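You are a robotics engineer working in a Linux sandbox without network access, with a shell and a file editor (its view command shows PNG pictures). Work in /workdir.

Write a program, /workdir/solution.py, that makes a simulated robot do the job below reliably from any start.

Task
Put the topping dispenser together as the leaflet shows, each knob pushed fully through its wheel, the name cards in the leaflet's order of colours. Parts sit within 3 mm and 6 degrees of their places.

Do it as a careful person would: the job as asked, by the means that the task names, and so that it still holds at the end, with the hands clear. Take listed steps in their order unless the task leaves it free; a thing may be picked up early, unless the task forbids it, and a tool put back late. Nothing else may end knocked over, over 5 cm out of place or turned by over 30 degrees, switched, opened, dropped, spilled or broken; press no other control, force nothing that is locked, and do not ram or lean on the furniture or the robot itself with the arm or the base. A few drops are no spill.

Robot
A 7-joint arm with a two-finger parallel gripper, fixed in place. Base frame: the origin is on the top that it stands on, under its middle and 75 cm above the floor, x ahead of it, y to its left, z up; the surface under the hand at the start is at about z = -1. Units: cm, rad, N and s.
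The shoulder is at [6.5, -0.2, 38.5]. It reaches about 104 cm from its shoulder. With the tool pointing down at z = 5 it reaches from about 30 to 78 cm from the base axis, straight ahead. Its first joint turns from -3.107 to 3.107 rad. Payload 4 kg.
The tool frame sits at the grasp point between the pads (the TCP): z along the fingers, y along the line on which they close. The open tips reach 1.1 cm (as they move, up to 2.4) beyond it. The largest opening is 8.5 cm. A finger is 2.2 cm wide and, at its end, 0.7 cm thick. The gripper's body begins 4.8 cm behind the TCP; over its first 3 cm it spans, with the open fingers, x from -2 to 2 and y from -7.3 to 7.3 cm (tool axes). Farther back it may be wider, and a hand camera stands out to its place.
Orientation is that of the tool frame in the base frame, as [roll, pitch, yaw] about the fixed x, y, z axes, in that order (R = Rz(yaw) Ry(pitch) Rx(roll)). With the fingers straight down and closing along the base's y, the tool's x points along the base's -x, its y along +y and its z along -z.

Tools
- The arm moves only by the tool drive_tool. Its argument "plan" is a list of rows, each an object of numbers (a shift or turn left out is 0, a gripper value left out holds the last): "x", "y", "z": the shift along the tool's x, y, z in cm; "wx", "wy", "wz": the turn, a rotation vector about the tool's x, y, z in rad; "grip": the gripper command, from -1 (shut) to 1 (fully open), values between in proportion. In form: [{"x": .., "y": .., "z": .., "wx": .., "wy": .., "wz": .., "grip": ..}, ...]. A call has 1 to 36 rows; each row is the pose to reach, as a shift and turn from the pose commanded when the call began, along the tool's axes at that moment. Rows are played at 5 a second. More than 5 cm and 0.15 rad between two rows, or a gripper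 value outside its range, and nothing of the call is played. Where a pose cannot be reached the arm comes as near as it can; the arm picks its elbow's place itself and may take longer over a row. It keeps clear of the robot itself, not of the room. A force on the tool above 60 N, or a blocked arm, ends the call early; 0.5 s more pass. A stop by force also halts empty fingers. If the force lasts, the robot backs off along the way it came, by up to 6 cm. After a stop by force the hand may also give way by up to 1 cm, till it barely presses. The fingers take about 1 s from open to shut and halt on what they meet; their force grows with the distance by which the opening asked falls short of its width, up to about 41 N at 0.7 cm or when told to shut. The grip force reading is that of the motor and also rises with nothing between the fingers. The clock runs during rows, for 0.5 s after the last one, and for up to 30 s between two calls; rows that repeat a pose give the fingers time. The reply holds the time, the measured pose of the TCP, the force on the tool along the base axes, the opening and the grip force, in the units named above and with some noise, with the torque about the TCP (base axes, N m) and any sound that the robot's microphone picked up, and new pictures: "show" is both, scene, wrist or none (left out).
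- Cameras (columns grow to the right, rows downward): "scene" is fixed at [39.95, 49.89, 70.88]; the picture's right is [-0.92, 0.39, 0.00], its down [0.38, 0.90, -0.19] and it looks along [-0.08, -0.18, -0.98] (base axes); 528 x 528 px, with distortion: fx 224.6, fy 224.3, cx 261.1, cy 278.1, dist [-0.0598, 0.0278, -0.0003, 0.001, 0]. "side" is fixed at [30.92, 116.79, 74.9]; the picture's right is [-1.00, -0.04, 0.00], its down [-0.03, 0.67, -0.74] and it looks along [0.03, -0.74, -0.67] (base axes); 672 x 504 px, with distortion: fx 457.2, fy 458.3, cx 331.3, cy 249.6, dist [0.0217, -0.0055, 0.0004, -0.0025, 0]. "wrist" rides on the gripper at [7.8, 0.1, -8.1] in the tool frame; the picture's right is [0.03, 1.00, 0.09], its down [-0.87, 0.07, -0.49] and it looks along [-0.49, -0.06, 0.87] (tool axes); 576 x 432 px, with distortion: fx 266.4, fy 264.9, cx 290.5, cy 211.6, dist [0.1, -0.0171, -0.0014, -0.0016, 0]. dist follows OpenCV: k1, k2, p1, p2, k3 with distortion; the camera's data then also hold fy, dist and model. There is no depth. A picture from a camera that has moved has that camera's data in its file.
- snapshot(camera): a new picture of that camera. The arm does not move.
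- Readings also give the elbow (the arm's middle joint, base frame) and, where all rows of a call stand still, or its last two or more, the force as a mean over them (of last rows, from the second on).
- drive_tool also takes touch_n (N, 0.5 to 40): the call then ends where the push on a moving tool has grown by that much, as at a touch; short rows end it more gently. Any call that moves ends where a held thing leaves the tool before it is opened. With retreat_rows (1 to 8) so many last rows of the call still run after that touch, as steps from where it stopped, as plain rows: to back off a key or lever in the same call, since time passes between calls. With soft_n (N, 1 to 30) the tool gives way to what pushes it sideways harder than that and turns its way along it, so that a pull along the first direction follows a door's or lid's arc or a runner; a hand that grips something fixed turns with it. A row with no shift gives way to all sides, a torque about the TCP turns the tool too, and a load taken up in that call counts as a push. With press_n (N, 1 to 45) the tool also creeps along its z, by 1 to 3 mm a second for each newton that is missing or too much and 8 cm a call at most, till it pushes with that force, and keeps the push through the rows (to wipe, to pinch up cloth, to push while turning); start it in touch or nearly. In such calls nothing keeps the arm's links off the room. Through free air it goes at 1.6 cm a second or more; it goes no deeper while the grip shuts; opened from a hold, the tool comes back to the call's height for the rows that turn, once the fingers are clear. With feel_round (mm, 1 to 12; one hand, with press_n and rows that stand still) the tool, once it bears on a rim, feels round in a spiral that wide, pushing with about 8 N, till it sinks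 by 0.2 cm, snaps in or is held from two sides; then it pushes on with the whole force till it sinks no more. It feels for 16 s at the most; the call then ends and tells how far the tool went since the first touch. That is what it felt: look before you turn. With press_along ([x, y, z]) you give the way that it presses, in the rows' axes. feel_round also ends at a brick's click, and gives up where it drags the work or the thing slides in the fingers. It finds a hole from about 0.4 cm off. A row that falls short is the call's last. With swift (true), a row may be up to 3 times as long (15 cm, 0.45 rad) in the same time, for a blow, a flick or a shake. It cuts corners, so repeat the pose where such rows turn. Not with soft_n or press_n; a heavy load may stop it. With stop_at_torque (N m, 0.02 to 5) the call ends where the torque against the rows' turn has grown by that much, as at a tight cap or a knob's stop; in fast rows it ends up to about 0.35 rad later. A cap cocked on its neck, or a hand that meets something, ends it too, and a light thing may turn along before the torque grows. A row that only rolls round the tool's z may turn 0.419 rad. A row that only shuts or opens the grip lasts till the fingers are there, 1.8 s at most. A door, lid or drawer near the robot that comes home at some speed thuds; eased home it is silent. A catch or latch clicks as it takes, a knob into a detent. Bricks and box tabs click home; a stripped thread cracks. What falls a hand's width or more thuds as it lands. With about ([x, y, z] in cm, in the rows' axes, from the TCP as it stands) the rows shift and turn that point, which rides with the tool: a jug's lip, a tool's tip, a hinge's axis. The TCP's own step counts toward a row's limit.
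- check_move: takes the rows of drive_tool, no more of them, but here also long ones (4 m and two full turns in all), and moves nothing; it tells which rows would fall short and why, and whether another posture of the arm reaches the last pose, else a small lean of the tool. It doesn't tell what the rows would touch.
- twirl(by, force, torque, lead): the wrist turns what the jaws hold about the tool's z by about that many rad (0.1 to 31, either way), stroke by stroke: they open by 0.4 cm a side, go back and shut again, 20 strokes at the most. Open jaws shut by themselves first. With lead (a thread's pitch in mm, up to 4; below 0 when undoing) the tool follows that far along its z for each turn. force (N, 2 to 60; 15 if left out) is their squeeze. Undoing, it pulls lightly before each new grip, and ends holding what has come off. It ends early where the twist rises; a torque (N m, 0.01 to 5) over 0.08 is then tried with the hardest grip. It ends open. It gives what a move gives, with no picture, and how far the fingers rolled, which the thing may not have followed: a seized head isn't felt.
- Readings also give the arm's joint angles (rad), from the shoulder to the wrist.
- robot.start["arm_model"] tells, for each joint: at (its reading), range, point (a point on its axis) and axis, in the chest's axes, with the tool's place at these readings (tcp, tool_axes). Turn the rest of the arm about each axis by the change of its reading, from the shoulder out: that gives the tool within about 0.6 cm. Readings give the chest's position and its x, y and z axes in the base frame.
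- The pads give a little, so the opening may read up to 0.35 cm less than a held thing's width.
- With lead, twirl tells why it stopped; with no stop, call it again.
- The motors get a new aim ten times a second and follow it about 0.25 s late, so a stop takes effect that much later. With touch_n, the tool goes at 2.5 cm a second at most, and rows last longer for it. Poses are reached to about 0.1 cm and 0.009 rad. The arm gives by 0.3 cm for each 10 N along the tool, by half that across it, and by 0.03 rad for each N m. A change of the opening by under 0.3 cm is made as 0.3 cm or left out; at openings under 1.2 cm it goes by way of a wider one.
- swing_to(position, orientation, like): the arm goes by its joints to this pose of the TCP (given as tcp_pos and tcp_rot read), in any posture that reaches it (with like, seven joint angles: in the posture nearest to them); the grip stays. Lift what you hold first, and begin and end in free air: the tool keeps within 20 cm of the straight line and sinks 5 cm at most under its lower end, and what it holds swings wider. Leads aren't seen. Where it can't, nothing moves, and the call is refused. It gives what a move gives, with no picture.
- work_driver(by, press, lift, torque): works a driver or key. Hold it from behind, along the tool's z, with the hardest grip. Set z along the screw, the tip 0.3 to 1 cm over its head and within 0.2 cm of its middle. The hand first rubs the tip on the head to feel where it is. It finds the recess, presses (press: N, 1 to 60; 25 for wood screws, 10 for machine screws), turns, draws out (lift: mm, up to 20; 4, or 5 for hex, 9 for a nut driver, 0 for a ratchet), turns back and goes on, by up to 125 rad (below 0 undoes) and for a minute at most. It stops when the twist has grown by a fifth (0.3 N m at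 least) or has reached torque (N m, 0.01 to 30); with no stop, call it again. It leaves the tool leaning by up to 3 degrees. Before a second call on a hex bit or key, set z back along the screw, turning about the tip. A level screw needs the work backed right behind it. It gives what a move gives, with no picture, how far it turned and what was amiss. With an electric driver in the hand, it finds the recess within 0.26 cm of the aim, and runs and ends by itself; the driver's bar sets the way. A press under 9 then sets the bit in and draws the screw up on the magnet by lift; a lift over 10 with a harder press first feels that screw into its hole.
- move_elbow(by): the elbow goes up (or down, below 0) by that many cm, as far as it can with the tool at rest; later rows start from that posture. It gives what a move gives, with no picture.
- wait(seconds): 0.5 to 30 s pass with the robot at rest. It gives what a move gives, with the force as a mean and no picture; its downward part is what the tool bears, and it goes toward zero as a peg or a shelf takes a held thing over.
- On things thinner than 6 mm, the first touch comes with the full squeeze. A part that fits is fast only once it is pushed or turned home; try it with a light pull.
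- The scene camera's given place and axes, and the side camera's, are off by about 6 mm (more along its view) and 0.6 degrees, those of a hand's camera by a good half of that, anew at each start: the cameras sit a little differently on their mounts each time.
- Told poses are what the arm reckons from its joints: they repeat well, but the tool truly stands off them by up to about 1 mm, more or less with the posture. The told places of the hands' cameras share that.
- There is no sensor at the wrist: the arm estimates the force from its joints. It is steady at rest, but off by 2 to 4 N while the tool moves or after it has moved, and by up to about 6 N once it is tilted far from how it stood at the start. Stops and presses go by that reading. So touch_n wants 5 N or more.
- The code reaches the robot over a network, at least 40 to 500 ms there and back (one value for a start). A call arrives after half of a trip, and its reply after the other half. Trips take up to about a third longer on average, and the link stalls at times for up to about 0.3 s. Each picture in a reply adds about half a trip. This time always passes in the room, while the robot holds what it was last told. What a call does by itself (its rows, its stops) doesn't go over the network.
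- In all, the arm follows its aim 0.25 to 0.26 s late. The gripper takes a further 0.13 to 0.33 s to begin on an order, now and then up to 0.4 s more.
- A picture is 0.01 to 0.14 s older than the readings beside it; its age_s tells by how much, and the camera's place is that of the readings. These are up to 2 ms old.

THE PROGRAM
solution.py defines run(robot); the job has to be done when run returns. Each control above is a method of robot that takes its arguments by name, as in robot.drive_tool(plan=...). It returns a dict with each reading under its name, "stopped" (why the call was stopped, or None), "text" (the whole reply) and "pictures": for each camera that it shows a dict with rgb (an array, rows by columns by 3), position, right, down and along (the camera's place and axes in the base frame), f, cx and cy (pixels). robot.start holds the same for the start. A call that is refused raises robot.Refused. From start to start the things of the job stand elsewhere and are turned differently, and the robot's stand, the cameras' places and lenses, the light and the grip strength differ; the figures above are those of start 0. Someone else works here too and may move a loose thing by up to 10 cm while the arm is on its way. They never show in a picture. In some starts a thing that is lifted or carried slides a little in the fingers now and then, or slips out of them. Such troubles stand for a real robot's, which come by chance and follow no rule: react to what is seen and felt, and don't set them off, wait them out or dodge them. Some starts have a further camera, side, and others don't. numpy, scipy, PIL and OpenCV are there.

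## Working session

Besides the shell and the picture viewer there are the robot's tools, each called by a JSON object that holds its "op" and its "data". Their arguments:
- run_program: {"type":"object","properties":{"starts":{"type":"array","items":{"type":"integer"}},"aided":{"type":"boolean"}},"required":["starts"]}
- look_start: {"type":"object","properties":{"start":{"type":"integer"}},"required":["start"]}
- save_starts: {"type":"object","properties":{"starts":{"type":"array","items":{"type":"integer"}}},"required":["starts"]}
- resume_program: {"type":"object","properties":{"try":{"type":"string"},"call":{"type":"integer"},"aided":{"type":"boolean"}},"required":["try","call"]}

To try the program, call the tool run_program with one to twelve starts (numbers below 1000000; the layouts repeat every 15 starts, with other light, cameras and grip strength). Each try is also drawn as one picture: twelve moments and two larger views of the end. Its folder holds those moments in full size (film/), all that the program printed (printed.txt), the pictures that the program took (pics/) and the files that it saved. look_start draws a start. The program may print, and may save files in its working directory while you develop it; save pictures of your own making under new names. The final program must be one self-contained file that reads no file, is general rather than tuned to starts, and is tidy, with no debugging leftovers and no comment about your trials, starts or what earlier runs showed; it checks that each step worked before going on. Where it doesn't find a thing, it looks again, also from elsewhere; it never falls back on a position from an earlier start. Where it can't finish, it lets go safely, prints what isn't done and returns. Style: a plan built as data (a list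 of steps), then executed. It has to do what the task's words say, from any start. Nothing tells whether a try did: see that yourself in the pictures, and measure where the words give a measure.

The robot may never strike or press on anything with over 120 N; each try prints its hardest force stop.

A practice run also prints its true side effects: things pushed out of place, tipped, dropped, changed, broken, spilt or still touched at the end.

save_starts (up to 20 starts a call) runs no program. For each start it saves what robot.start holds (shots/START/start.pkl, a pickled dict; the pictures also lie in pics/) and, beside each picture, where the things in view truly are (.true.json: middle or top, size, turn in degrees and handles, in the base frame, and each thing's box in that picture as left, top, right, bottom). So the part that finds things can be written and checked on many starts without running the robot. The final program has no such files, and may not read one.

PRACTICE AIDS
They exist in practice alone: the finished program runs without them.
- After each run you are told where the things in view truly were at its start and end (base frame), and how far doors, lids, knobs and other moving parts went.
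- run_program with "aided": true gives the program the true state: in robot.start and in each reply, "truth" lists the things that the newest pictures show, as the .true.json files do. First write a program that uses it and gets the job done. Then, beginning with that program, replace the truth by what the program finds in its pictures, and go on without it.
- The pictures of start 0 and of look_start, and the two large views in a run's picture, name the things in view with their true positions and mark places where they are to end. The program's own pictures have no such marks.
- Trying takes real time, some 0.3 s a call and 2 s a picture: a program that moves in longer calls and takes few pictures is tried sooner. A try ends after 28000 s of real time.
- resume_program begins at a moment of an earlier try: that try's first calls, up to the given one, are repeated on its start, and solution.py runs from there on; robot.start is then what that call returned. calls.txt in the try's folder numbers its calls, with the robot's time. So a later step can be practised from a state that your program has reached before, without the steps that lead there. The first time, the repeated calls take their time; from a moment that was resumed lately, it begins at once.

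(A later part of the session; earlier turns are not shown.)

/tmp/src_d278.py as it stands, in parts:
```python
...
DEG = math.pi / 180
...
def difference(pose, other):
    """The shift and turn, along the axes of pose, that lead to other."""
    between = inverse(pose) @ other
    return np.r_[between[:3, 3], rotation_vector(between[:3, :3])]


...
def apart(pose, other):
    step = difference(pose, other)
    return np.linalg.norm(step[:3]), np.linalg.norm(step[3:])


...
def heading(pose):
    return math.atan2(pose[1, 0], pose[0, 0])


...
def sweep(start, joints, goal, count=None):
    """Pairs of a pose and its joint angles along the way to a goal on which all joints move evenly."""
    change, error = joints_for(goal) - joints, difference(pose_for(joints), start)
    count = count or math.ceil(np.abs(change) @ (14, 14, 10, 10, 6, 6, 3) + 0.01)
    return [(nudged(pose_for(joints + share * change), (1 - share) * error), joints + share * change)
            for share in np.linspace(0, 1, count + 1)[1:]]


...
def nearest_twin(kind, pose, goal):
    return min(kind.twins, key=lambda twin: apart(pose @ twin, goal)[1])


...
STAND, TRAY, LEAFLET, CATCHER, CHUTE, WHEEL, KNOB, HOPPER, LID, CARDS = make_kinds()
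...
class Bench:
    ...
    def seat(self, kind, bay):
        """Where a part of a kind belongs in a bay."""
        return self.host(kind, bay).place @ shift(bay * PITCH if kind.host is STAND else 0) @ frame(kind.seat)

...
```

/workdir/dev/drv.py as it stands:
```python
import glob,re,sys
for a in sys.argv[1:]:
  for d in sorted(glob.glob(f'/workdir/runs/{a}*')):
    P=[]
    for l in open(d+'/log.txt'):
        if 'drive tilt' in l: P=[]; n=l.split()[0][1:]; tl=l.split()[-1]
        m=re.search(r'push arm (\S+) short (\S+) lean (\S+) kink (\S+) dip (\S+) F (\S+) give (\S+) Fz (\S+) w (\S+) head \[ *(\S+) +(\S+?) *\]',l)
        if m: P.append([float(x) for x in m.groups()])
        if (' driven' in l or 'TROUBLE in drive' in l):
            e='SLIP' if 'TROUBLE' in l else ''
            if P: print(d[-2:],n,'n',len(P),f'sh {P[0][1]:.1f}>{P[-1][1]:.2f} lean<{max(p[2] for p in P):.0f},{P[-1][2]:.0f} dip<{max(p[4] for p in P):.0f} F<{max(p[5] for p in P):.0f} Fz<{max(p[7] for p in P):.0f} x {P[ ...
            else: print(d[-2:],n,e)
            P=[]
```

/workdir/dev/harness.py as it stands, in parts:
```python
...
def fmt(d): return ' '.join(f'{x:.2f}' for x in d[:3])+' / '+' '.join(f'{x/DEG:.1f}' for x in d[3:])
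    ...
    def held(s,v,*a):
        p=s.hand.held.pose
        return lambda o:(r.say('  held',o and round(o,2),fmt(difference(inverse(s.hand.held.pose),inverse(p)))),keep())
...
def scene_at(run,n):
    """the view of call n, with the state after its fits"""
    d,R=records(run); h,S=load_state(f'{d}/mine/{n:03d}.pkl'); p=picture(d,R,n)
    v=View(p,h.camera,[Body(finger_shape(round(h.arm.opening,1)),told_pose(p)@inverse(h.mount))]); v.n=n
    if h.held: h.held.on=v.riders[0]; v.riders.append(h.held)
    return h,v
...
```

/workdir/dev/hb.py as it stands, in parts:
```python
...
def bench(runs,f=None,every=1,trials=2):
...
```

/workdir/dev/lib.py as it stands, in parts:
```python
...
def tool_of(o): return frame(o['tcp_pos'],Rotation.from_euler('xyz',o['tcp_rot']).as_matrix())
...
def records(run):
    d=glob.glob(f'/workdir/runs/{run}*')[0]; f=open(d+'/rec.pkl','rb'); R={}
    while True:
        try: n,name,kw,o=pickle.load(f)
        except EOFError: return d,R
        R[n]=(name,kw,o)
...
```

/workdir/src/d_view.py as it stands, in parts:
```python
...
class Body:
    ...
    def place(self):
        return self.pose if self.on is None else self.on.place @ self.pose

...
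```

```bash
cd /workdir; sed -n '1,/^class Belief/p' src/d_view.py | sed -n '/^class Outline/,$p'; grep -n "def card_shape" -A8 src/c_parts.py; cd dev; python - <<'E'
from harness import *
for n in (716,720):
    h,v=scene_at('052_start78',n)
    print(n,[(p.kind.name,p.place[:3,3].round(2),round(heading(p.place)/DEG,1)) for p in h.bench.parts if p.kind in (TRAY,*CARDS.values())])
d,R=records('052_start78')
print(heading(tool_of(R[722][2]))/DEG)
for n in (734,738):
    h,v=scene_at('052_start78',n); seat=h.bench.seat(h.held.kind,0); P=h.held.place; P=P@nearest_twin(h.held.kind,P,seat); print(fmt(difference(seat,P)))
E
grep -h "settle .* card" ../runs/05[02]*/log.txt ../runs/049*/log.txt | cut -c1-90 | awk '{print $4,$6,$7,$8,$9,$13}' | paste - - - -; grep -h "inserted .* card" ../runs/05[02]*/log.txt ../runs/049*/log.txt | awk '{print $8}' | sort | uniq -c
```

```text
class Outline:
    """The edge points of a body that a view should show, with the colour step expected at each."""

    def __init__(self, view, body, others, most=400):
        self.view, self.body = view, body
        self.points, self.tangents = body.shape.points, body.shape.tangents
        local, pixels, normals = self.locate()
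        inside = np.flatnonzero(view.shows(pixels))
        if body not in view.riders:
            inside = inside[(view.astride(local[inside], 6 * normals[inside], view.riders)[2] == NOTHING).all(0)]
        local, scene = local[inside], [body] + [other for other in [*others, *view.riders] if other is not body]
        ranges, colours, finishes = view.astride(local, 0.6 * normals[inside], scene)
        step = colours[0] - colours[1]
        size, shiny = np.linalg.norm(vivid(step), axis=1), (finishes == SHINY).any(0)
        behind, vague = ranges - 0.988 * np.linalg.norm(local, axis=1), finishes == VAGUE
        faint = (size > 0.1) & (size < 0.3) & (finishes == NOTHING).any(0) & ~shiny  # counts along broad faces only
        beside = view.astride(local[faint], 0.6 * view.focal[0] * normals[inside][faint] / local[faint, 2:], scene)[1]
        faint[faint] = (beside == colours[:, faint]).all((0, 2))
        shiny |= faint
        if body.shape.colours.min() > 0.85:  # a white thing shows no edge in glare
            size[view.glare[tuple(pixels[inside, ::-1].astype(int).T)] > 0] = 0
        before_finger = (vague & (ranges < 12)).all(0) & (body in view.riders and RIM in body.shape.finishes)
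        keep = (behind > np.where(vague & ~before_finger, 3, -0.05)).all(0) & (size > np.where(shiny, 0.1, 0.2))
        keep = np.repeat(np.arange(len(keep)), keep * (1 + 5 * before_finger))  # there, held glass shows best
        if len(keep) > most:
            keep = keep[np.linspace(0, len(keep) - 1, most).astype(int)]
        self.points, self.tangents, self.found = (rows[inside[keep]] for rows in (self.points, self.tangents, pixels))
        # Either side of an edge may be the brighter one on metal, on glass and between strong colours.
        self.step, self.tint_step = unit(step)[keep], (tint(colours[0]) - tint(colours[1]))[keep]
        self.coloured = np.linalg.norm(self.tint_step, axis=1) > 0.28
        glassy = (finishes.min(0, initial=VAGUE) == NOTHING) & (finishes.max(0, initial=NOTHING) == CLEAR)
        self.either_way = (shiny & (size < 0.7) | glassy | vague.any(0))[keep] | self.coloured

    def locate(self):
        to_camera = inverse(self.view.pose) @ self.body.place
        local = apply(to_camera, self.points)
        pixels = self.view.pixels(local)
        along = unit(self.view.pixels(local + 0.01 * self.tangents @ to_camera[:3, :3].T) - pixels)
        return local, pixels, along[:, ::-1] * (1, -1)

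    def profiles(self, reach):
        """The colours across each point, every half pixel, and how well they step as expected."""
        _, pixels, normals = self.locate()
        spots = pixels[:, None] + np.arange(-reach - 3, reach + 3.01, 0.5)[:, None] * normals[:, None]
        colours = sum(sample(self.view.rgb, spots + slide * normals[:, None, ::-1] * (1, -1)).astype(np.float32)
                      for slide in (-1, 0, 1)) / 3
        slope, tinting = (cv2.filter2D(values, -1, np.array([[-1, -3, -3, 0, 3, 3, 1]]) / 12.0)[:, 5:-5]
                          for values in (colours, tint(colours / 255)))
        slope = np.where(self.either_way[:, None], np.linalg.norm(slope, axis=2) - 1.5,
                         np.einsum("nkc,nc->nk", slope, self.step))
        share = np.einsum("nkc,nc->nk", tinting, self.tint_step) / ((self.tint_step ** 2).sum(1, keepdims=True) + 1e-9)
        slope[self.coloured] *= np.clip(share[self.coloured] / 0.1, 0, 1)
        before, here, after = slope[:, :-2], slope[:, 1:-1], slope[:, 2:]
        return colours, np.where((here > before) & (here >= after) & (here > 3), here, 0)

    def search(self, reach):
        """Finds for each point the likeliest step within reach (pixels); sets found and strength."""
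        _, pixels, normals = self.locate()
        colours, steps = self.profiles(reach)
        rows, offsets = np.arange(len(pixels)), np.arange(-reach, reach + 0.01, 0.5)
        best = (np.sqrt(steps) * np.exp(-0.5 * (offsets / (0.7 * reach)) ** 2)).argmax(1)
        self.strength = np.minimum(steps[rows, best] / 12, 1)
        # A lens blurs light itself, so the middle of a step is taken from the squares of the values.
        rises = np.diff(colours[rows[:, None], best[:, None] + np.arange(13)] ** 2, axis=1)
        rises = np.maximum(np.einsum("nkc,nc->nk", rises, unit(rises[:, 3:-3].sum(1))), 1e-6)
        ticks, middle = np.arange(-2.75, 3, 0.5), np.zeros(len(rows))
        for _ in range(4):
            weights = rises * np.exp(-0.5 * ((ticks - middle[:, None]) / 1.2) ** 2)
            middle = weights @ ticks / weights.sum(1)
        self.found = pixels + np.where(self.strength > 0, offsets[best] + middle, 0)[:, None] * normals

    def residuals(self):
        """Misses in pixels, and their derivatives by the body's pose and by the camera's."""
        local, pixels, normals = self.locate()
        flat = local[:, :2] / local[:, 2:]
        gain = self.view.focal[0] / local[:, 2:] * (1 + 2 * self.view.dist[0] * (flat ** 2).sum(1, keepdims=True))
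        by_local = gain * np.c_[normals, -(normals * flat).sum(1)]
        by_point = by_local @ (inverse(self.view.pose) @ self.body.place)[:3, :3]
        return (((self.found - pixels) * normals).sum(1), np.c_[by_point, np.cross(self.points, by_point)],
                -np.c_[by_local, np.cross(local, by_local)])

    def agreement(self):
        """How many points lie on an edge of the picture."""
        self.search(2)
        return float((np.minimum(2 * self.strength, 1) * (np.abs(self.residuals()[0]) < 1.2)).sum())


class Belief:
79:def card_shape(colour):
80-    return Shape([box(2.8, 0.2, (0, 3.4), colour, SHINY)], 0.2)
81-
82-
83-def tray_shape():
84-    return Shape([box(11.5, (-12.2, -1), (0, 0.6), BLUE), box(11.5, 1, (0, 1.7), BLUE),
85-                  box(10.5, (-4.9, -4), (0.6, 1.8), BLUE)], 0.8)
86-
87-
716 [('tray', array([31.3 , 54.09, -0.18]), 92.2), ('purple card', array([31.51, 61.63,  0.35]), 92.2), ('teal card', array([31.88, 53.92,  0.36]), 91.9), ('orange card', array([32.57,  2.77,  6.55]), 88.1)]
720 [('tray', array([31.3 , 54.09, -0.18]), 92.2), ('purple card', array([31.39, 61.56,  0.37]), 89.6), ('teal card', array([31.88, 53.92,  0.36]), 91.9), ('orange card', array([32.57,  2.77,  6.55]), 88.1)]
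-179.9087476710785
-0.00 0.04 1.74 / 0.7 -0.1 0.0
-0.05 0.01 1.72 / 0.4 0.1 -0.0
orange 0.9 -0.01 -0.00 -0.00 0.3	purple 0.88 -0.00 0.04 -0.01 -0.5	teal 0.88 -0.01 0.11 0.00 -0.4	orange 0.9 -0.14 0.77 -0.03 0.8
purple 0.94 -0.11 0.47 -0.01 0.6	teal 0.87 -0.09 0.69 0.02 0.1	orange 0.88 -0.07 0.04 0.00 -0.6	purple 0.94 0.02 -0.03 -0.02 -0.1
teal 0.89 -0.03 -0.03 -0.00 0.4	orange 0.0 0.00 0.00 0.00 0.0	purple 0.93 -0.03 0.01 -0.00 -0.1	teal 0.91 -0.07 0.01 0.01 0.0
orange 0.84 -0.06 0.02 -0.07 0.1	purple 0.94 0.01 -0.00 -0.00 0.1	teal 0.91 0.04 -0.02 0.01 -0.1	orange 0.84 0.01 0.01 -0.01 -0.0
purple 0.94 -0.01 -0.00 -0.00 -0.0	teal 0.9 -0.07 0.00 0.01 -0.0	orange 0.85 -0.03 0.01 -0.00 0.1	purple 0.94 -0.00 -0.01 -0.00 0.0
teal 0.9 0.03 -0.01 0.00 0.0	orange 0.86 0.00 0.02 -0.01 -0.0	orange 0.8 -0.19 0.83 -0.00 1.6	purple 0.81 -0.20 1.04 -0.00 1.4
teal 0.9 -0.22 0.34 0.02 1.7	orange 0.68 -0.12 -0.01 0.00 -0.6	teal 0.92 -0.00 -0.02 -0.00 -0.1	orange 0.89 0.09 0.04 -0.01 1.5
purple 0.62 -0.01 -0.01 -0.01 -0.5	teal 0.94 0.02 0.05 -0.01 0.1	purple 0.0 0.00 0.00 0.00 0.0	purple 0.88 -0.02 0.01 0.04 -0.0
purple 0.88 0.04 -0.01 -0.00 -0.0	teal 0.88 -0.03 -0.01 -0.00 -0.2	orange 0.89 -0.01 0.03 0.00 -0.2	purple 0.89 0.03 -0.01 -0.01 0.0
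teal 0.89 -0.01 0.03 0.00 0.1	purple 0.9 0.03 -0.01 -0.00 0.4	teal 0.89 0.03 -0.05 -0.00 -0.6	orange 0.88 0.00 0.11 -0.01 -0.6
purple 0.9 0.01 0.01 0.01 -1.4	teal 0.9 -0.02 0.00 -0.00 -0.4	orange 0.89 -0.06 -0.00 -0.00 -0.3	purple 0.89 0.00 -0.03 0.00 -0.3
teal 0.9 -0.01 -0.09 0.01 0.2	orange 0.9 0.08 0.14 0.03 0.2	orange 0.78 0.05 0.01 0.06 -0.0	purple 0.89 -0.01 -0.06 -0.01 -0.2
teal 0.9 -0.02 -0.06 -0.01 -0.6	orange 0.9 -0.03 -0.05 0.00 0.4	purple 0.9 -0.05 -0.05 -0.02 -0.3	teal 0.88 0.01 0.02 -0.00 -0.7
orange 0.89 0.02 -0.02 -0.00 0.2	purple 0.9 0.00 -0.07 -0.01 0.4	teal 0.9 -0.02 0.03 0.01 0.4	purple 0.89 0.06 0.06 -0.00 0.3
teal 0.82 -0.00 0.02 0.00 0.3	purple 0.68 -0.01 -0.28 0.00 3.4	orange 0.89 0.05 -0.09 -0.02 -0.1	purple 0.88 0.06 0.25 -0.00 -2.9
teal 0.85 0.02 -0.12 -0.03 -0.5	orange 0.77 -0.03 0.08 -0.03 0.0	purple 0.73 -0.02 0.53 0.02 -0.3	teal 0.8 -0.01 0.02 0.01 0.3
orange 0.93 -0.05 0.00 0.03 -0.2	purple 0.6 0.01 -0.03 0.01 -0.7	teal 0.83 -0.04 0.01 -0.00 -0.2	orange 0.89 -0.01 -0.06 0.00 -0.4
purple 0.89 0.03 0.03 -0.02 0.1	teal 0.86 -0.00 0.05 -0.00 -0.2	orange 0.94 -0.01 -0.04 -0.01 0.2	purple 0.94 -0.03 -0.04 -0.01 0.1
teal 0.94 0.01 -0.03 0.00 -0.1	orange 0.88 -0.04 0.10 -0.01 -1.4	purple 0.88 -0.02 0.10 -0.00 -1.0	teal 0.88 -0.00 -0.05 0.00 0.5
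orange 0.94 0.00 0.01 -0.01 0.2	purple 0.94 -0.03 0.01 0.01 0.3	teal 0.94 0.02 -0.01 -0.00 -0.0	orange 0.9 0.24 0.43 -0.01 -1.8
purple 0.53 0.25 0.25 0.00 -0.9	teal 0.7 0.27 0.90 0.02 -1.0	teal 0.89 0.00 0.03 0.00 1.0	orange 0.93 0.00 -0.05 -0.01 -0.2
purple 0.8 0.08 -0.58 -0.01 -0.2	teal 0.86 -0.09 -0.60 0.00 -0.4	orange 0.85 0.00 -0.15 -0.02 0.1	purple 0.61 -0.07 0.12 0.02 -2.6
orange 0.9 0.01 0.08 -0.01 0.4	purple 0.89 -0.01 -0.04 0.00 0.7	teal 0.89 -0.02 -0.09 -0.01 0.2	purple 0.92 0.02 0.00 -0.00 -0.5
teal 0.84 -0.05 0.04 -0.01 -0.1	orange 0.89 0.03 -0.18 -0.01 0.2	purple 0.89 0.01 -0.56 -0.00 0.3	teal 0.9 0.05 -0.10 0.02 0.6
purple 0.0 0.00 0.00 0.00 0.0	purple 0.91 -0.03 -0.01 -0.07 -0.0	teal 0.87 -0.01 -0.11 -0.01 -0.2	orange 0.91 0.04 -0.03 0.01 -0.5
orange 0.95 0.01 -0.02 -0.01 0.1	purple 0.93 -0.00 -0.02 -0.01 0.1	teal 0.9 -0.02 -0.01 -0.00 0.1	orange 0.89 -0.05 0.02 -0.01 -0.6
purple 0.89 -0.05 0.02 -0.01 -1.0	teal 0.89 -0.04 -0.06 -0.01 -0.4	orange 0.91 0.07 0.00 0.00 -0.1	purple 0.84 0.05 0.03 0.01 0.1
teal 0.84 0.02 0.01 0.00 -0.4	orange 0.92 -0.01 0.01 0.01 0.0	purple 0.85 -0.01 -0.00 0.01 -0.0	teal 0.85 0.01 -0.00 -0.01 0.1
orange 0.89 -0.01 0.06 0.01 -0.1	purple 0.89 0.03 0.10 0.01 -0.4	teal 0.89 -0.05 0.04 -0.01 0.2	orange 0.95 -0.00 -0.02 -0.02 -0.0
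purple 0.95 0.07 -0.02 -0.01 -0.2	teal 0.95 -0.01 -0.03 -0.01 -0.1	teal 0.93 0.02 -0.00 -0.02 -0.1	orange 0.89 -0.02 -0.01 0.00 0.0
purple 0.89 -0.05 0.07 0.01 0.2	teal 0.9 -0.05 -0.08 0.00 0.7	orange 0.9 -0.00 0.07 0.01 -0.4	purple 0.9 0.05 0.02 -0.00 -0.2
teal 0.9 -0.03 0.06 0.01 -0.0			
     49 1
      7 2
      2 5
```

```bash
cd /workdir; cat src/j_choice.py; ls runs/052_start77; cat dev/ed.py
```

```text
# ----------------------------------------------------------------------------------------------
# Choosing a part, a grasp and a way round to put it
# ----------------------------------------------------------------------------------------------

HOVER, LIFT, STANDOFF = 7.0, 2.5, 3.0
TO_FINGERTIPS = turn(Y, -33 * DEG)  # from the tool's z to the camera's line of sight to them


@dataclass(eq=False)
class Target:
    pose: np.ndarray  # where a part is let go
    way_out: np.ndarray  # from there to where it is just free
    final: bool = True  # False on the table
    twist: float = 0.0

    def offset(self, standoff):
        return self.way_out + standoff * unit(self.way_out)

    def barred(self, kind, room):
        """Whether a part of a kind would run into something on its way in."""
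        return any(room.gap(moved(self.pose, share * self.offset(STANDOFF)), kind.hull) < 0.1 for share in (0, 0.5, 1))

    def tools(self, grasp, share):
        """The tool's pose there; with a twist, the two at a share of it."""
        if not self.twist:
            return [self.pose @ grasp]
        return [self.pose @ turn(Y, side * share * self.twist) @ grasp for side in (-1, 1)]

    def effort(self, grasp):
        """How awkward a grasp is there. Only part of a twist, or no reach to spare for its push, costs more."""
        def twisting(tool):
            cost = effort(tool, offset)
            return cost + 3 * (cost < math.inf and strain(joints_for(moved(tool, -3.5 * unit(offset)))) == math.inf)

        offset = self.offset(STANDOFF)
        midway = twisting(self.pose @ grasp) if self.twist else effort(self.pose @ grasp, offset)
        if not self.twist or midway == math.inf:
            return midway
        return min(cost + max(midway, *map(twisting, self.tools(grasp, share))) for share, cost in ((1, 0), (0.55, 5)))


@dataclass
class Transfer:
    part: Part
    grasp: Grasp
    target: Target
    twin: np.ndarray
    cost: float

    def stations(self):
        """Where the hand takes the part and where it lets go: its pose, its way from there and its opening."""
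        return [(self.part.place @ self.grasp.pose, LIFT * Z, self.grasp.opening)] + [
            (tool, self.target.offset(STANDOFF), release_opening(self.grasp.width))
            for tool in self.target.tools(self.twin @ self.grasp.pose, 0.55)]

    def meets(self, other):
        """Whether the hand or the part would run into another part."""
        room = Room([other], -math.inf)
        return self.target.barred(self.part.kind, room) or math.inf in (crowding(*at, room) for at in self.stations())


def backed(tool, cm=HOVER):
    return tool @ shift(z=-cm)


def release_opening(width):
    return max(width + 0.7, 1.3)


def effort(tool, offset):
    """How awkward it is to be at a pose, to back off from it and to move from it by an offset."""
    if tilt(tool) > 62 * DEG:
        return math.inf
    grazing = max(tilt(tool @ TO_FINGERTIPS) - 50 * DEG, 0)
    return (3 * tilt(tool) ** 2 + 6 * grazing ** 2
            + max(strain(joints_for(pose)) for pose in (tool, backed(tool), moved(tool, offset))))


def crowding(tool, offset, opening, room):
    """How near the hand comes to things meanwhile."""
    gap = 0.8
    for pose in (*(backed(tool, cm) for cm in (0, 1, 2.5, 4.5, HOVER)), moved(tool, offset / 2), moved(tool, offset)):
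        gap = room.hand_gap(pose, opening, gap)
        if gap < 0.08:
            return math.inf
    return 2 * (0.8 - gap) ** 2


class Chooser:
    """Weighs the ways to move one of some like parts."""

    def __init__(self, bench, parts, grasps=None):
        self.bench, self.parts, self.kind = bench, parts, parts[0].kind
        self.rooms, self.crowdings = {part: bench.room(part) for part in parts}, {}
        self.takes = [(grasp, part, effort(part.place @ grasp.pose, LIFT * Z))
                      for grasp in grasps or self.kind.grasps for part in parts]
        self.takes = [take for take in self.takes if take[2] < math.inf]

    def crowding(self, part, tool, offset, opening):
        key = part, (tool.round(3) + 0.0).tobytes(), opening
        if key not in self.crowdings:
            self.crowdings[key] = crowding(tool, offset, opening, self.rooms[part])
        return self.crowdings[key]

    def options(self, target):
        for grasp, takes in itertools.groupby(self.takes, key=lambda take: take[0]):
            if grasp.cost < 0.5 or not target.final:
                puts = [(twin, target.effort(twin @ grasp.pose)) for twin in self.kind.twins]
                for (_, part, take), (twin, put) in itertools.product(takes, puts):
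                    if put < math.inf:
                        turning = 0.5 * apart(part.place, target.pose @ twin)[1]
                        yield Transfer(part, grasp, target, twin, grasp.cost + take + put + turning)

    def transfer(self, target):
        """The easiest way to bring a part to a target in one grasp, or None."""
        bars = [part for part in self.bench.strays() if target.barred(self.kind, Room([part], -math.inf))]
        best, least = None, math.inf
        for option in sorted(self.options(target), key=lambda option: option.cost):
            if option.cost < least and all(bar is option.part for bar in bars):
                take, *puts = option.stations()
                option.cost += self.crowding(option.part, *take)
                if option.cost < least:
                    option.cost += (max(self.crowding(option.part, *put) for put in puts)
                                    + 0.03 * np.abs(joints_for(take[0]) - joints_for(puts[0][0])).max())
                if option.cost < least:
                    best, least = option, option.cost
        return best

    def towards(self, target):
        """The next transfer on the way to a target: right there, of a part in the way, or to a stop. Or None."""
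        return (self.transfer(target) or self.unblock(target)
                or self.detour(lambda part: Chooser(self.bench, [part]).transfer(target), self.kind.rests))

    def unblock(self, target):
        """A way to lay aside another part that is in the way of a transfer to a target, or None."""
        strays = self.bench.strays()
        wanted = Chooser(self.bench.without(strays), self.parts).transfer(target)
        for stray in strays if wanted else ():
            if stray is not wanted.part and wanted.meets(stray):
                chooser = Chooser(self.bench, [stray])
                transfer = chooser.detour(lambda laid: not wanted.meets(laid), stray.kind.rests[:1])
                if transfer:
                    return transfer
        return None

    def detour(self, suits, rests):
        """A way to lay a part on the table so that it suits, or else on a face from which it can be turned so."""
        second_best = None
        for rest in rests:
            for stop in itertools.islice(table_places(self.bench, self.parts[0], rest), 80):
                transfer = self.transfer(stop)
                if transfer and suits(Part(self.kind, stop.pose)):
                    return transfer
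                if rest is not rests[0]:
                    second_best = second_best or transfer
        return second_best


def table_places(bench, part, attitude):
    """Free places on the table for a part in an attitude: near, handy and roomy ones first, and well spread."""
    def dislike(spot):
        return (0.3 * math.dist(spot, middle) + abs(math.hypot(*spot[:2]) - 52)
                - 3 * min(cdist([spot[:2]], taken).min(), 12))

    kind, middle = part.kind, part.middle
    parts = bench.parts + [Part(DOORSTEP, bench.stand.pose)]
    taken = np.vstack([bench.foreign] + [apply(part.place, part.kind.hull.skin) for part in parts])[:, :2]
    room, attitude, spots = Room(parts, -math.inf), lying(kind.shape, attitude)[0], sorted(bench.spots, key=dislike)
    attitude = moved(attitude, -apply(attitude, kind.shape.middle) * (1, 1, 0))
    while spots:
        for yaw in (0, 45, -45, 90, -90, 135, -135, 180):
            pose = frame(spots[0]) @ turn(Z, heading(bench.stand.pose) + yaw * DEG) @ attitude
            if room.gap(pose, kind.hull) > 1 and kind.hull.distance(apply(inverse(pose), bench.foreign)).min() > 3:
                yield Target(pose, 0.3 * Z, final=False)
        spots = [spot for spot in spots if math.dist(spot, spots[0]) > 7]
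calls.txt
film
film.png
log.txt
mine
pics
printed.txt
rec.pkl
solution.py
def sub(f,a,b,n=1):
    f='/workdir/'+(f if '/' in f else 'src/'+f)
    s=open(f).read(); assert s.count(a)>=1,(f,a); assert n==0 or s.count(a)==1,(f,a,'many'); open(f,'w').write(s.replace(a,b))
```

```bash
cd /workdir/dev; python - <<'E'
from harness import *
import glob
for d in sorted(glob.glob('/workdir/runs/049*')+glob.glob('/workdir/runs/05[02]*')):
    run=d.split('/')[-1]; _,R=records(run); prev=R[0][2]; out=[]
    for n,(nm,kw,o) in R.items():
        if nm=='swing_to' and prev['grip_force']>5:
            j=np.array(prev['joint angles']); P=tool_of(prev); G=tool_of(o)
            ex=max(min(apart(p,P)[0],apart(p,G)[0]) for p,_ in sweep(P,j,G))
            if ex>0.4: out.append((n,round(ex,1),round(P[2,3]),np.abs(j-kw['like']).max().round(2)))
        if 'tcp_pos' in o: prev=o
    print(run,[tuple(map(float,x)) for x in out])
E
python drv.py 052 | cut -c1-260
```

```text
049_start38 [(70.0, 1.9, 11.0, 1.67), (77.0, 3.3, 8.0, 2.15), (79.0, 3.7, 10.0, 1.29), (82.0, 3.6, 13.0, 2.03), (87.0, 4.6, 13.0, 1.18), (94.0, 3.2, 8.0, 2.16), (96.0, 3.7, 10.0, 1.3), (212.0, 1.0, 8.0, 0.47), (426.0, 0.6, 18.0, 0.4), (687.0, 0.4, 18.0, 0.39)]
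049_start46 [(70.0, 1.8, 10.0, 1.73), (78.0, 3.0, 13.0, 1.77), (212.0, 0.4, 8.0, 0.57), (747.0, 0.6, 18.0, 0.5)]
049_start50 [(96.0, 1.7, 10.0, 1.69), (104.0, 2.2, 13.0, 1.73)]
049_start54 [(97.0, 1.9, 10.0, 1.74), (105.0, 2.5, 13.0, 1.83)]
049_start56 [(85.0, 2.8, 10.0, 1.61), (92.0, 2.8, 13.0, 1.43), (94.0, 3.6, 10.0, 0.53), (96.0, 2.4, 11.0, 2.64), (99.0, 3.0, 10.0, 1.73), (106.0, 2.8, 13.0, 1.43), (108.0, 3.7, 10.0, 0.54), (110.0, 2.5, 11.0, 2.63), (113.0, 3.0, 10.0, 1.75), (120.0, 2.7, 13.0, 1.42), (122.0, 3.6, 10.0, 0.54), (124.0, 2.4, 11.0, 2.63), (127.0, 3.0, 10.0, 1.74), (134.0, 2.7, 13.0, 1.42), (136.0, 3.6, 10.0, 0.54), (138.0, 2.5, 11.0, 2.64), (141.0, 3.0, 10.0, 1.73), (148.0, 2.7, 13.0, 1.44), (150.0, 3.6, 10.0, 0.53), (152.0, 2.4, 11.0, 2.64), (155.0, 3.0, 10.0, 1.75), (162.0, 2.8, 13.0, 1.44), (164.0, 3.6, 10.0, 0.53), (166.0, 2.5, 11.0, 2.64), (169.0, 3.0, 10.0, 1.74), (176.0, 2.7, 13.0, 1.42), (178.0, 3.6, 10.0, 0.53), (180.0, 2.4, 11.0, 2.64), (183.0, 3.0, 10.0, 1.75), (190.0, 2.7, 13.0, 1.42), (192.0, 3.6, 10.0, 0.53), (194.0, 2.4, 11.0, 2.63), (197.0, 3.0, 10.0, 1.74), (204.0, 2.7, 13.0, 1.43), (206.0, 3.6, 10.0, 0.54), (208.0, 2.5, 11.0, 2.63), (211.0, 3.0, 10.0, 1.74), (218.0, 2.7, 13.0, 1.44), (220.0, 3.6, 10.0, 0.53), (222.0, 2.4, 11.0, 2.64), (225.0, 3.0, 10.0, 1.74), (232.0, 2.7, 13.0, 1.42), (465.0, 6.7, 13.0, 1.07), (874.0, 4.6, 13.0, 0.79), (881.0, 2.8, 13.0, 1.45), (884.0, 11.5, 10.0, 2.67), (887.0, 2.5, 34.0, 1.88), (890.0, 9.5, 37.0, 2.19), (892.0, 1.3, 33.0, 0.06)]
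049_start61 [(96.0, 1.9, 10.0, 1.73), (103.0, 2.2, 8.0, 1.38), (105.0, 1.9, 10.0, 0.71), (108.0, 1.9, 13.0, 1.81), (112.0, 5.1, 13.0, 1.06), (118.0, 2.3, 8.0, 1.41), (120.0, 1.9, 10.0, 0.72), (123.0, 1.8, 13.0, 1.81), (127.0, 5.1, 13.0, 1.06), (133.0, 2.3, 8.0, 1.41), (135.0, 1.9, 10.0, 0.71), (138.0, 1.9, 13.0, 1.81), (142.0, 5.1, 13.0, 1.06), (148.0, 2.3, 8.0, 1.42), (150.0, 1.9, 10.0, 0.71), (153.0, 1.9, 13.0, 1.81), (157.0, 5.1, 13.0, 1.05), (163.0, 2.2, 8.0, 1.42), (265.0, 1.0, 21.0, 0.86), (316.0, 1.6, 8.0, 0.68), (897.0, 3.4, 9.0, 2.59), (903.0, 2.2, 7.0, 1.48), (906.0, 12.4, 10.0, 2.75), (909.0, 1.5, 34.0, 2.11), (912.0, 9.0, 35.0, 2.47), (914.0, 0.8, 34.0, 0.04)]
049_start62 [(69.0, 2.0, 11.0, 1.23), (77.0, 3.5, 13.0, 2.68), (80.0, 2.5, 13.0, 3.95), (82.0, 1.4, 11.0, 2.44), (85.0, 3.9, 12.0, 1.07), (92.0, 3.4, 13.0, 2.71), (95.0, 2.4, 13.0, 3.95), (690.0, 0.4, 18.0, 0.42)]
049_start63 [(83.0, 2.0, 11.0, 1.67), (91.0, 1.9, 13.0, 1.46), (710.0, 0.5, 18.0, 0.44)]
050_start50 [(112.0, 2.7, 10.0, 1.74), (119.0, 2.2, 13.0, 1.74)]
050_start54 [(95.0, 1.8, 10.0, 1.72), (103.0, 2.5, 13.0, 1.83), (627.0, 0.8, 31.0, 0.83)]
050_start64 [(69.0, 1.9, 10.0, 1.34), (77.0, 3.3, 13.0, 2.53), (206.0, 0.4, 13.0, 0.71), (613.0, 0.5, 13.0, 0.38), (880.0, 1.7, 18.0, 0.78)]
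050_start66 [(70.0, 2.0, 11.0, 1.43), (77.0, 1.9, 8.0, 1.63), (663.0, 0.4, 18.0, 0.41), (751.0, 4.7, 13.0, 0.78), (757.0, 2.5, 7.0, 2.22), (760.0, 12.6, 9.0, 3.4), (763.0, 2.0, 34.0, 1.9), (766.0, 9.6, 37.0, 2.24), (768.0, 0.8, 35.0, 0.04)]
050_start67 [(72.0, 1.6, 10.0, 1.74), (79.0, 2.5, 7.0, 1.44)]
050_start70 [(75.0, 1.5, 13.0, 1.45), (83.0, 2.5, 13.0, 1.46), (626.0, 0.4, 18.0, 0.4)]
050_start72 [(88.0, 1.8, 10.0, 1.81), (95.0, 2.1, 7.0, 1.38), (97.0, 2.0, 10.0, 0.77), (712.0, 0.5, 22.0, 0.52), (805.0, 0.7, 18.0, 0.54)]
050_start74 [(88.0, 1.8, 10.0, 1.69), (96.0, 2.4, 13.0, 1.41), (616.0, 1.3, 32.0, 1.02), (775.0, 0.7, 18.0, 0.49)]
052_start65 [(67.0, 2.7, 10.0, 1.67), (73.0, 2.1, 7.0, 1.73)]
052_start68 []
052_start69 []
052_start71 [(81.0, 1.7, 10.0, 1.63), (88.0, 2.0, 7.0, 1.61), (354.0, 7.3, 13.0, 1.1)]
052_start73 [(64.0, 1.9, 10.0, 1.64), (72.0, 1.9, 13.0, 1.63), (74.0, 0.6, 10.0, 2.49), (727.0, 4.7, 13.0, 0.74), (733.0, 2.6, 7.0, 2.25), (736.0, 12.6, 9.0, 3.45), (739.0, 0.6, 34.0, 2.71), (742.0, 10.6, 34.0, 3.06), (744.0, 0.9, 34.0, 0.04)]
052_start75 [(89.0, 1.7, 10.0, 1.66), (96.0, 2.9, 7.0, 1.4)]
052_start76 [(67.0, 1.9, 10.0, 1.72), (75.0, 2.2, 13.0, 1.38), (172.0, 1.0, 21.0, 0.83), (215.0, 5.9, 8.0, 1.43)]
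052_start77 [(70.0, 1.9, 11.0, 1.29), (78.0, 3.0, 13.0, 2.68), (81.0, 1.8, 13.0, 3.95)]
052_start78 [(87.0, 1.9, 11.0, 1.67), (94.0, 3.1, 8.0, 2.43)]
65 218 n 18 sh 5.1>0.99 lean<1,0 dip<1 F<10 Fz<8 x 2.01>2.03 z 1.17>0.72 
65 272 n 6 sh 0.9>0.13 lean<1,1 dip<3 F<11 Fz<11 x 0.03>-0.05 z 3.16>3.25 
65 313 n 16 sh 5.1>1.00 lean<2,2 dip<4 F<9 Fz<8 x 1.87>1.72 z 1.30>1.30 
65 363 n 5 sh 1.0>0.14 lean<2,1 dip<3 F<9 Fz<9 x 0.00>0.01 z 3.19>3.30 
65 402 n 17 sh 5.1>0.88 lean<3,2 dip<2 F<7 Fz<6 x 1.89>1.95 z 1.21>0.48 
65 455 n 6 sh 0.9>0.08 lean<1,1 dip<3 F<8 Fz<8 x 0.02>0.12 z 3.12>3.11 
71 255 n 19 sh 5.2>0.87 lean<2,2 dip<1 F<7 Fz<5 x 2.06>1.75 z 1.38>1.16 
71 311 n 8 sh 0.9>0.03 lean<1,1 dip<3 F<9 Fz<5 x -0.01>-0.04 z 3.17>3.28 
71 361 n 17 sh 5.1>0.91 lean<3,3 dip<1 F<8 Fz<4 x 1.95>1.76 z 1.26>0.98 
71 414 n 8 sh 0.9>0.03 lean<1,1 dip<3 F<10 Fz<7 x -0.04>-0.07 z 3.20>3.32 
71 461 n 15 sh 5.1>0.95 lean<1,1 dip<0 F<9 Fz<7 x 1.87>1.68 z 1.26>1.32 
71 513 n 6 sh 0.9>0.06 lean<1,1 dip<3 F<11 Fz<4 x -0.02>0.02 z 3.14>3.17 
73 215 n 17 sh 5.1>1.05 lean<1,1 dip<0 F<7 Fz<4 x 2.00>1.77 z 1.18>1.15 
73 267 n 6 sh 1.0>0.13 lean<1,1 dip<3 F<8 Fz<7 x 0.07>0.20 z 3.22>3.22 
73 312 n 19 sh 5.1>0.96 lean<1,1 dip<0 F<8 Fz<4 x 1.92>1.80 z 1.16>1.22 
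73 368 n 7 sh 1.0>0.07 lean<1,1 dip<3 F<10 Fz<6 x 0.03>0.09 z 3.18>3.20 
73 413 n 19 sh 5.2>0.82 lean<2,1 dip<0 F<8 Fz<3 x 1.91>1.79 z 1.35>1.44 
73 467 n 6 sh 0.7>0.08 lean<1,1 dip<3 F<10 Fz<8 x 0.02>0.10 z 3.16>3.18 
75 254 n 17 sh 5.1>0.95 lean<2,1 dip<2 F<8 Fz<4 x 1.87>1.68 z 1.23>0.97 
75 305 n 6 sh 0.9>0.02 lean<1,1 dip<3 F<8 Fz<5 x -0.04>-0.11 z 3.16>3.31 
75 350 n 18 sh 5.2>0.84 lean<3,2 dip<4 F<9 Fz<8 x 1.90>1.55 z 1.36>0.87 
75 402 n 7 sh 0.8>0.03 lean<2,2 dip<3 F<7 Fz<6 x 0.03>0.07 z 3.13>3.10 
75 441 n 19 sh 5.2>0.96 lean<2,2 dip<0 F<7 Fz<4 x 1.93>1.83 z 1.23>0.94 
75 498 n 6 sh 0.9>0.02 lean<1,1 dip<3 F<7 Fz<6 x -0.04>-0.11 z 3.20>3.35 
76 259 n 14 sh 5.1>0.91 lean<1,0 dip<1 F<9 Fz<6 x 1.96>1.85 z 1.20>1.14 
76 305 n 4 sh 0.8>0.16 lean<1,1 dip<3 F<10 Fz<6 x -0.01>-0.01 z 3.18>3.25 
76 324 n 3 sh -0.1>-0.24 lean<1,1 dip<-2 F<9 Fz<5 x -0.29>-0.29 z 1.40>1.40 
76 360 n 19 sh 5.2>0.84 lean<2,2 dip<1 F<9 Fz<4 x 1.81>1.65 z 1.34>1.55 
76 416 n 6 sh 0.8>0.09 lean<1,1 dip<3 F<10 Fz<7 x -0.03>0.06 z 3.19>3.26 
76 453 n 19 sh 5.2>0.85 lean<2,1 dip<1 F<9 Fz<6 x 1.77>1.72 z 1.27>1.30 
76 509 n 7 sh 0.8>-0.01 lean<1,1 dip<3 F<10 Fz<7 x -0.06>-0.01 z 3.15>3.17 
77 243 n 18 sh 5.1>1.02 lean<2,2 dip<4 F<10 Fz<10 x 1.88>1.77 z 1.39>1.25 
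77 298 n 5 sh 1.0>0.16 lean<2,1 dip<3 F<12 Fz<11 x -0.07>-0.16 z 3.20>3.20 
77 325 n 2 sh -0.0>-0.18 lean<1,1 dip<-2 F<6 Fz<3 x -0.32>-0.32 z 1.36>1.36 
77 355 n 14 sh 5.1>0.93 lean<2,1 dip<0 F<7 Fz<5 x 1.91>1.82 z 1.25>1.24 
77 399 n 6 sh 0.9>0.10 lean<1,1 dip<3 F<11 Fz<8 x 0.03>0.07 z 3.20>3.17 
77 434 n 19 sh 5.1>0.95 lean<3,2 dip<2 F<8 Fz<4 x 1.88>1.82 z 1.38>1.35 
77 488 n 8 sh 0.9>0.08 lean<1,1 dip<3 F<8 Fz<7 x 0.04>0.10 z 3.20>3.20 
78 263 n 18 sh 5.1>1.01 lean<2,1 dip<1 F<10 Fz<6 x 1.91>1.73 z 1.29>1.42 
78 316 n 7 sh 1.0>0.23 lean<2,2 dip<3 F<11 Fz<8 x -0.09>-0.04 z 3.10>3.02 
78 343 n 3 sh -0.1>-0.31 lean<1,1 dip<-2 F<8 Fz<3 x -0.33>-0.33 z 1.38>1.38 
78 375 n 15 sh 5.2>0.88 lean<2,2 dip<2 F<10 Fz<5 x 1.87>1.70 z 1.36>1.48 
78 423 n 5 sh 0.8>0.23 lean<2,2 dip<3 F<12 Fz<8 x 0.04>-0.06 z 3.20>3.37 
78 444 n 3 sh 0.1>-0.11 lean<1,1 dip<-2 F<10 Fz<4 x -0.28>-0.28 z 1.40>1.40 
78 476 n 18 sh 5.2>0.98 lean<2,1 dip<1 F<9 Fz<5 x 1.90>1.81 z 1.20>1.19 
78 530 n 7 sh 1.0>0.07 lean<1,1 dip<3 F<9 Fz<5 x -0.03>0.00 z 3.13>3.27 
```

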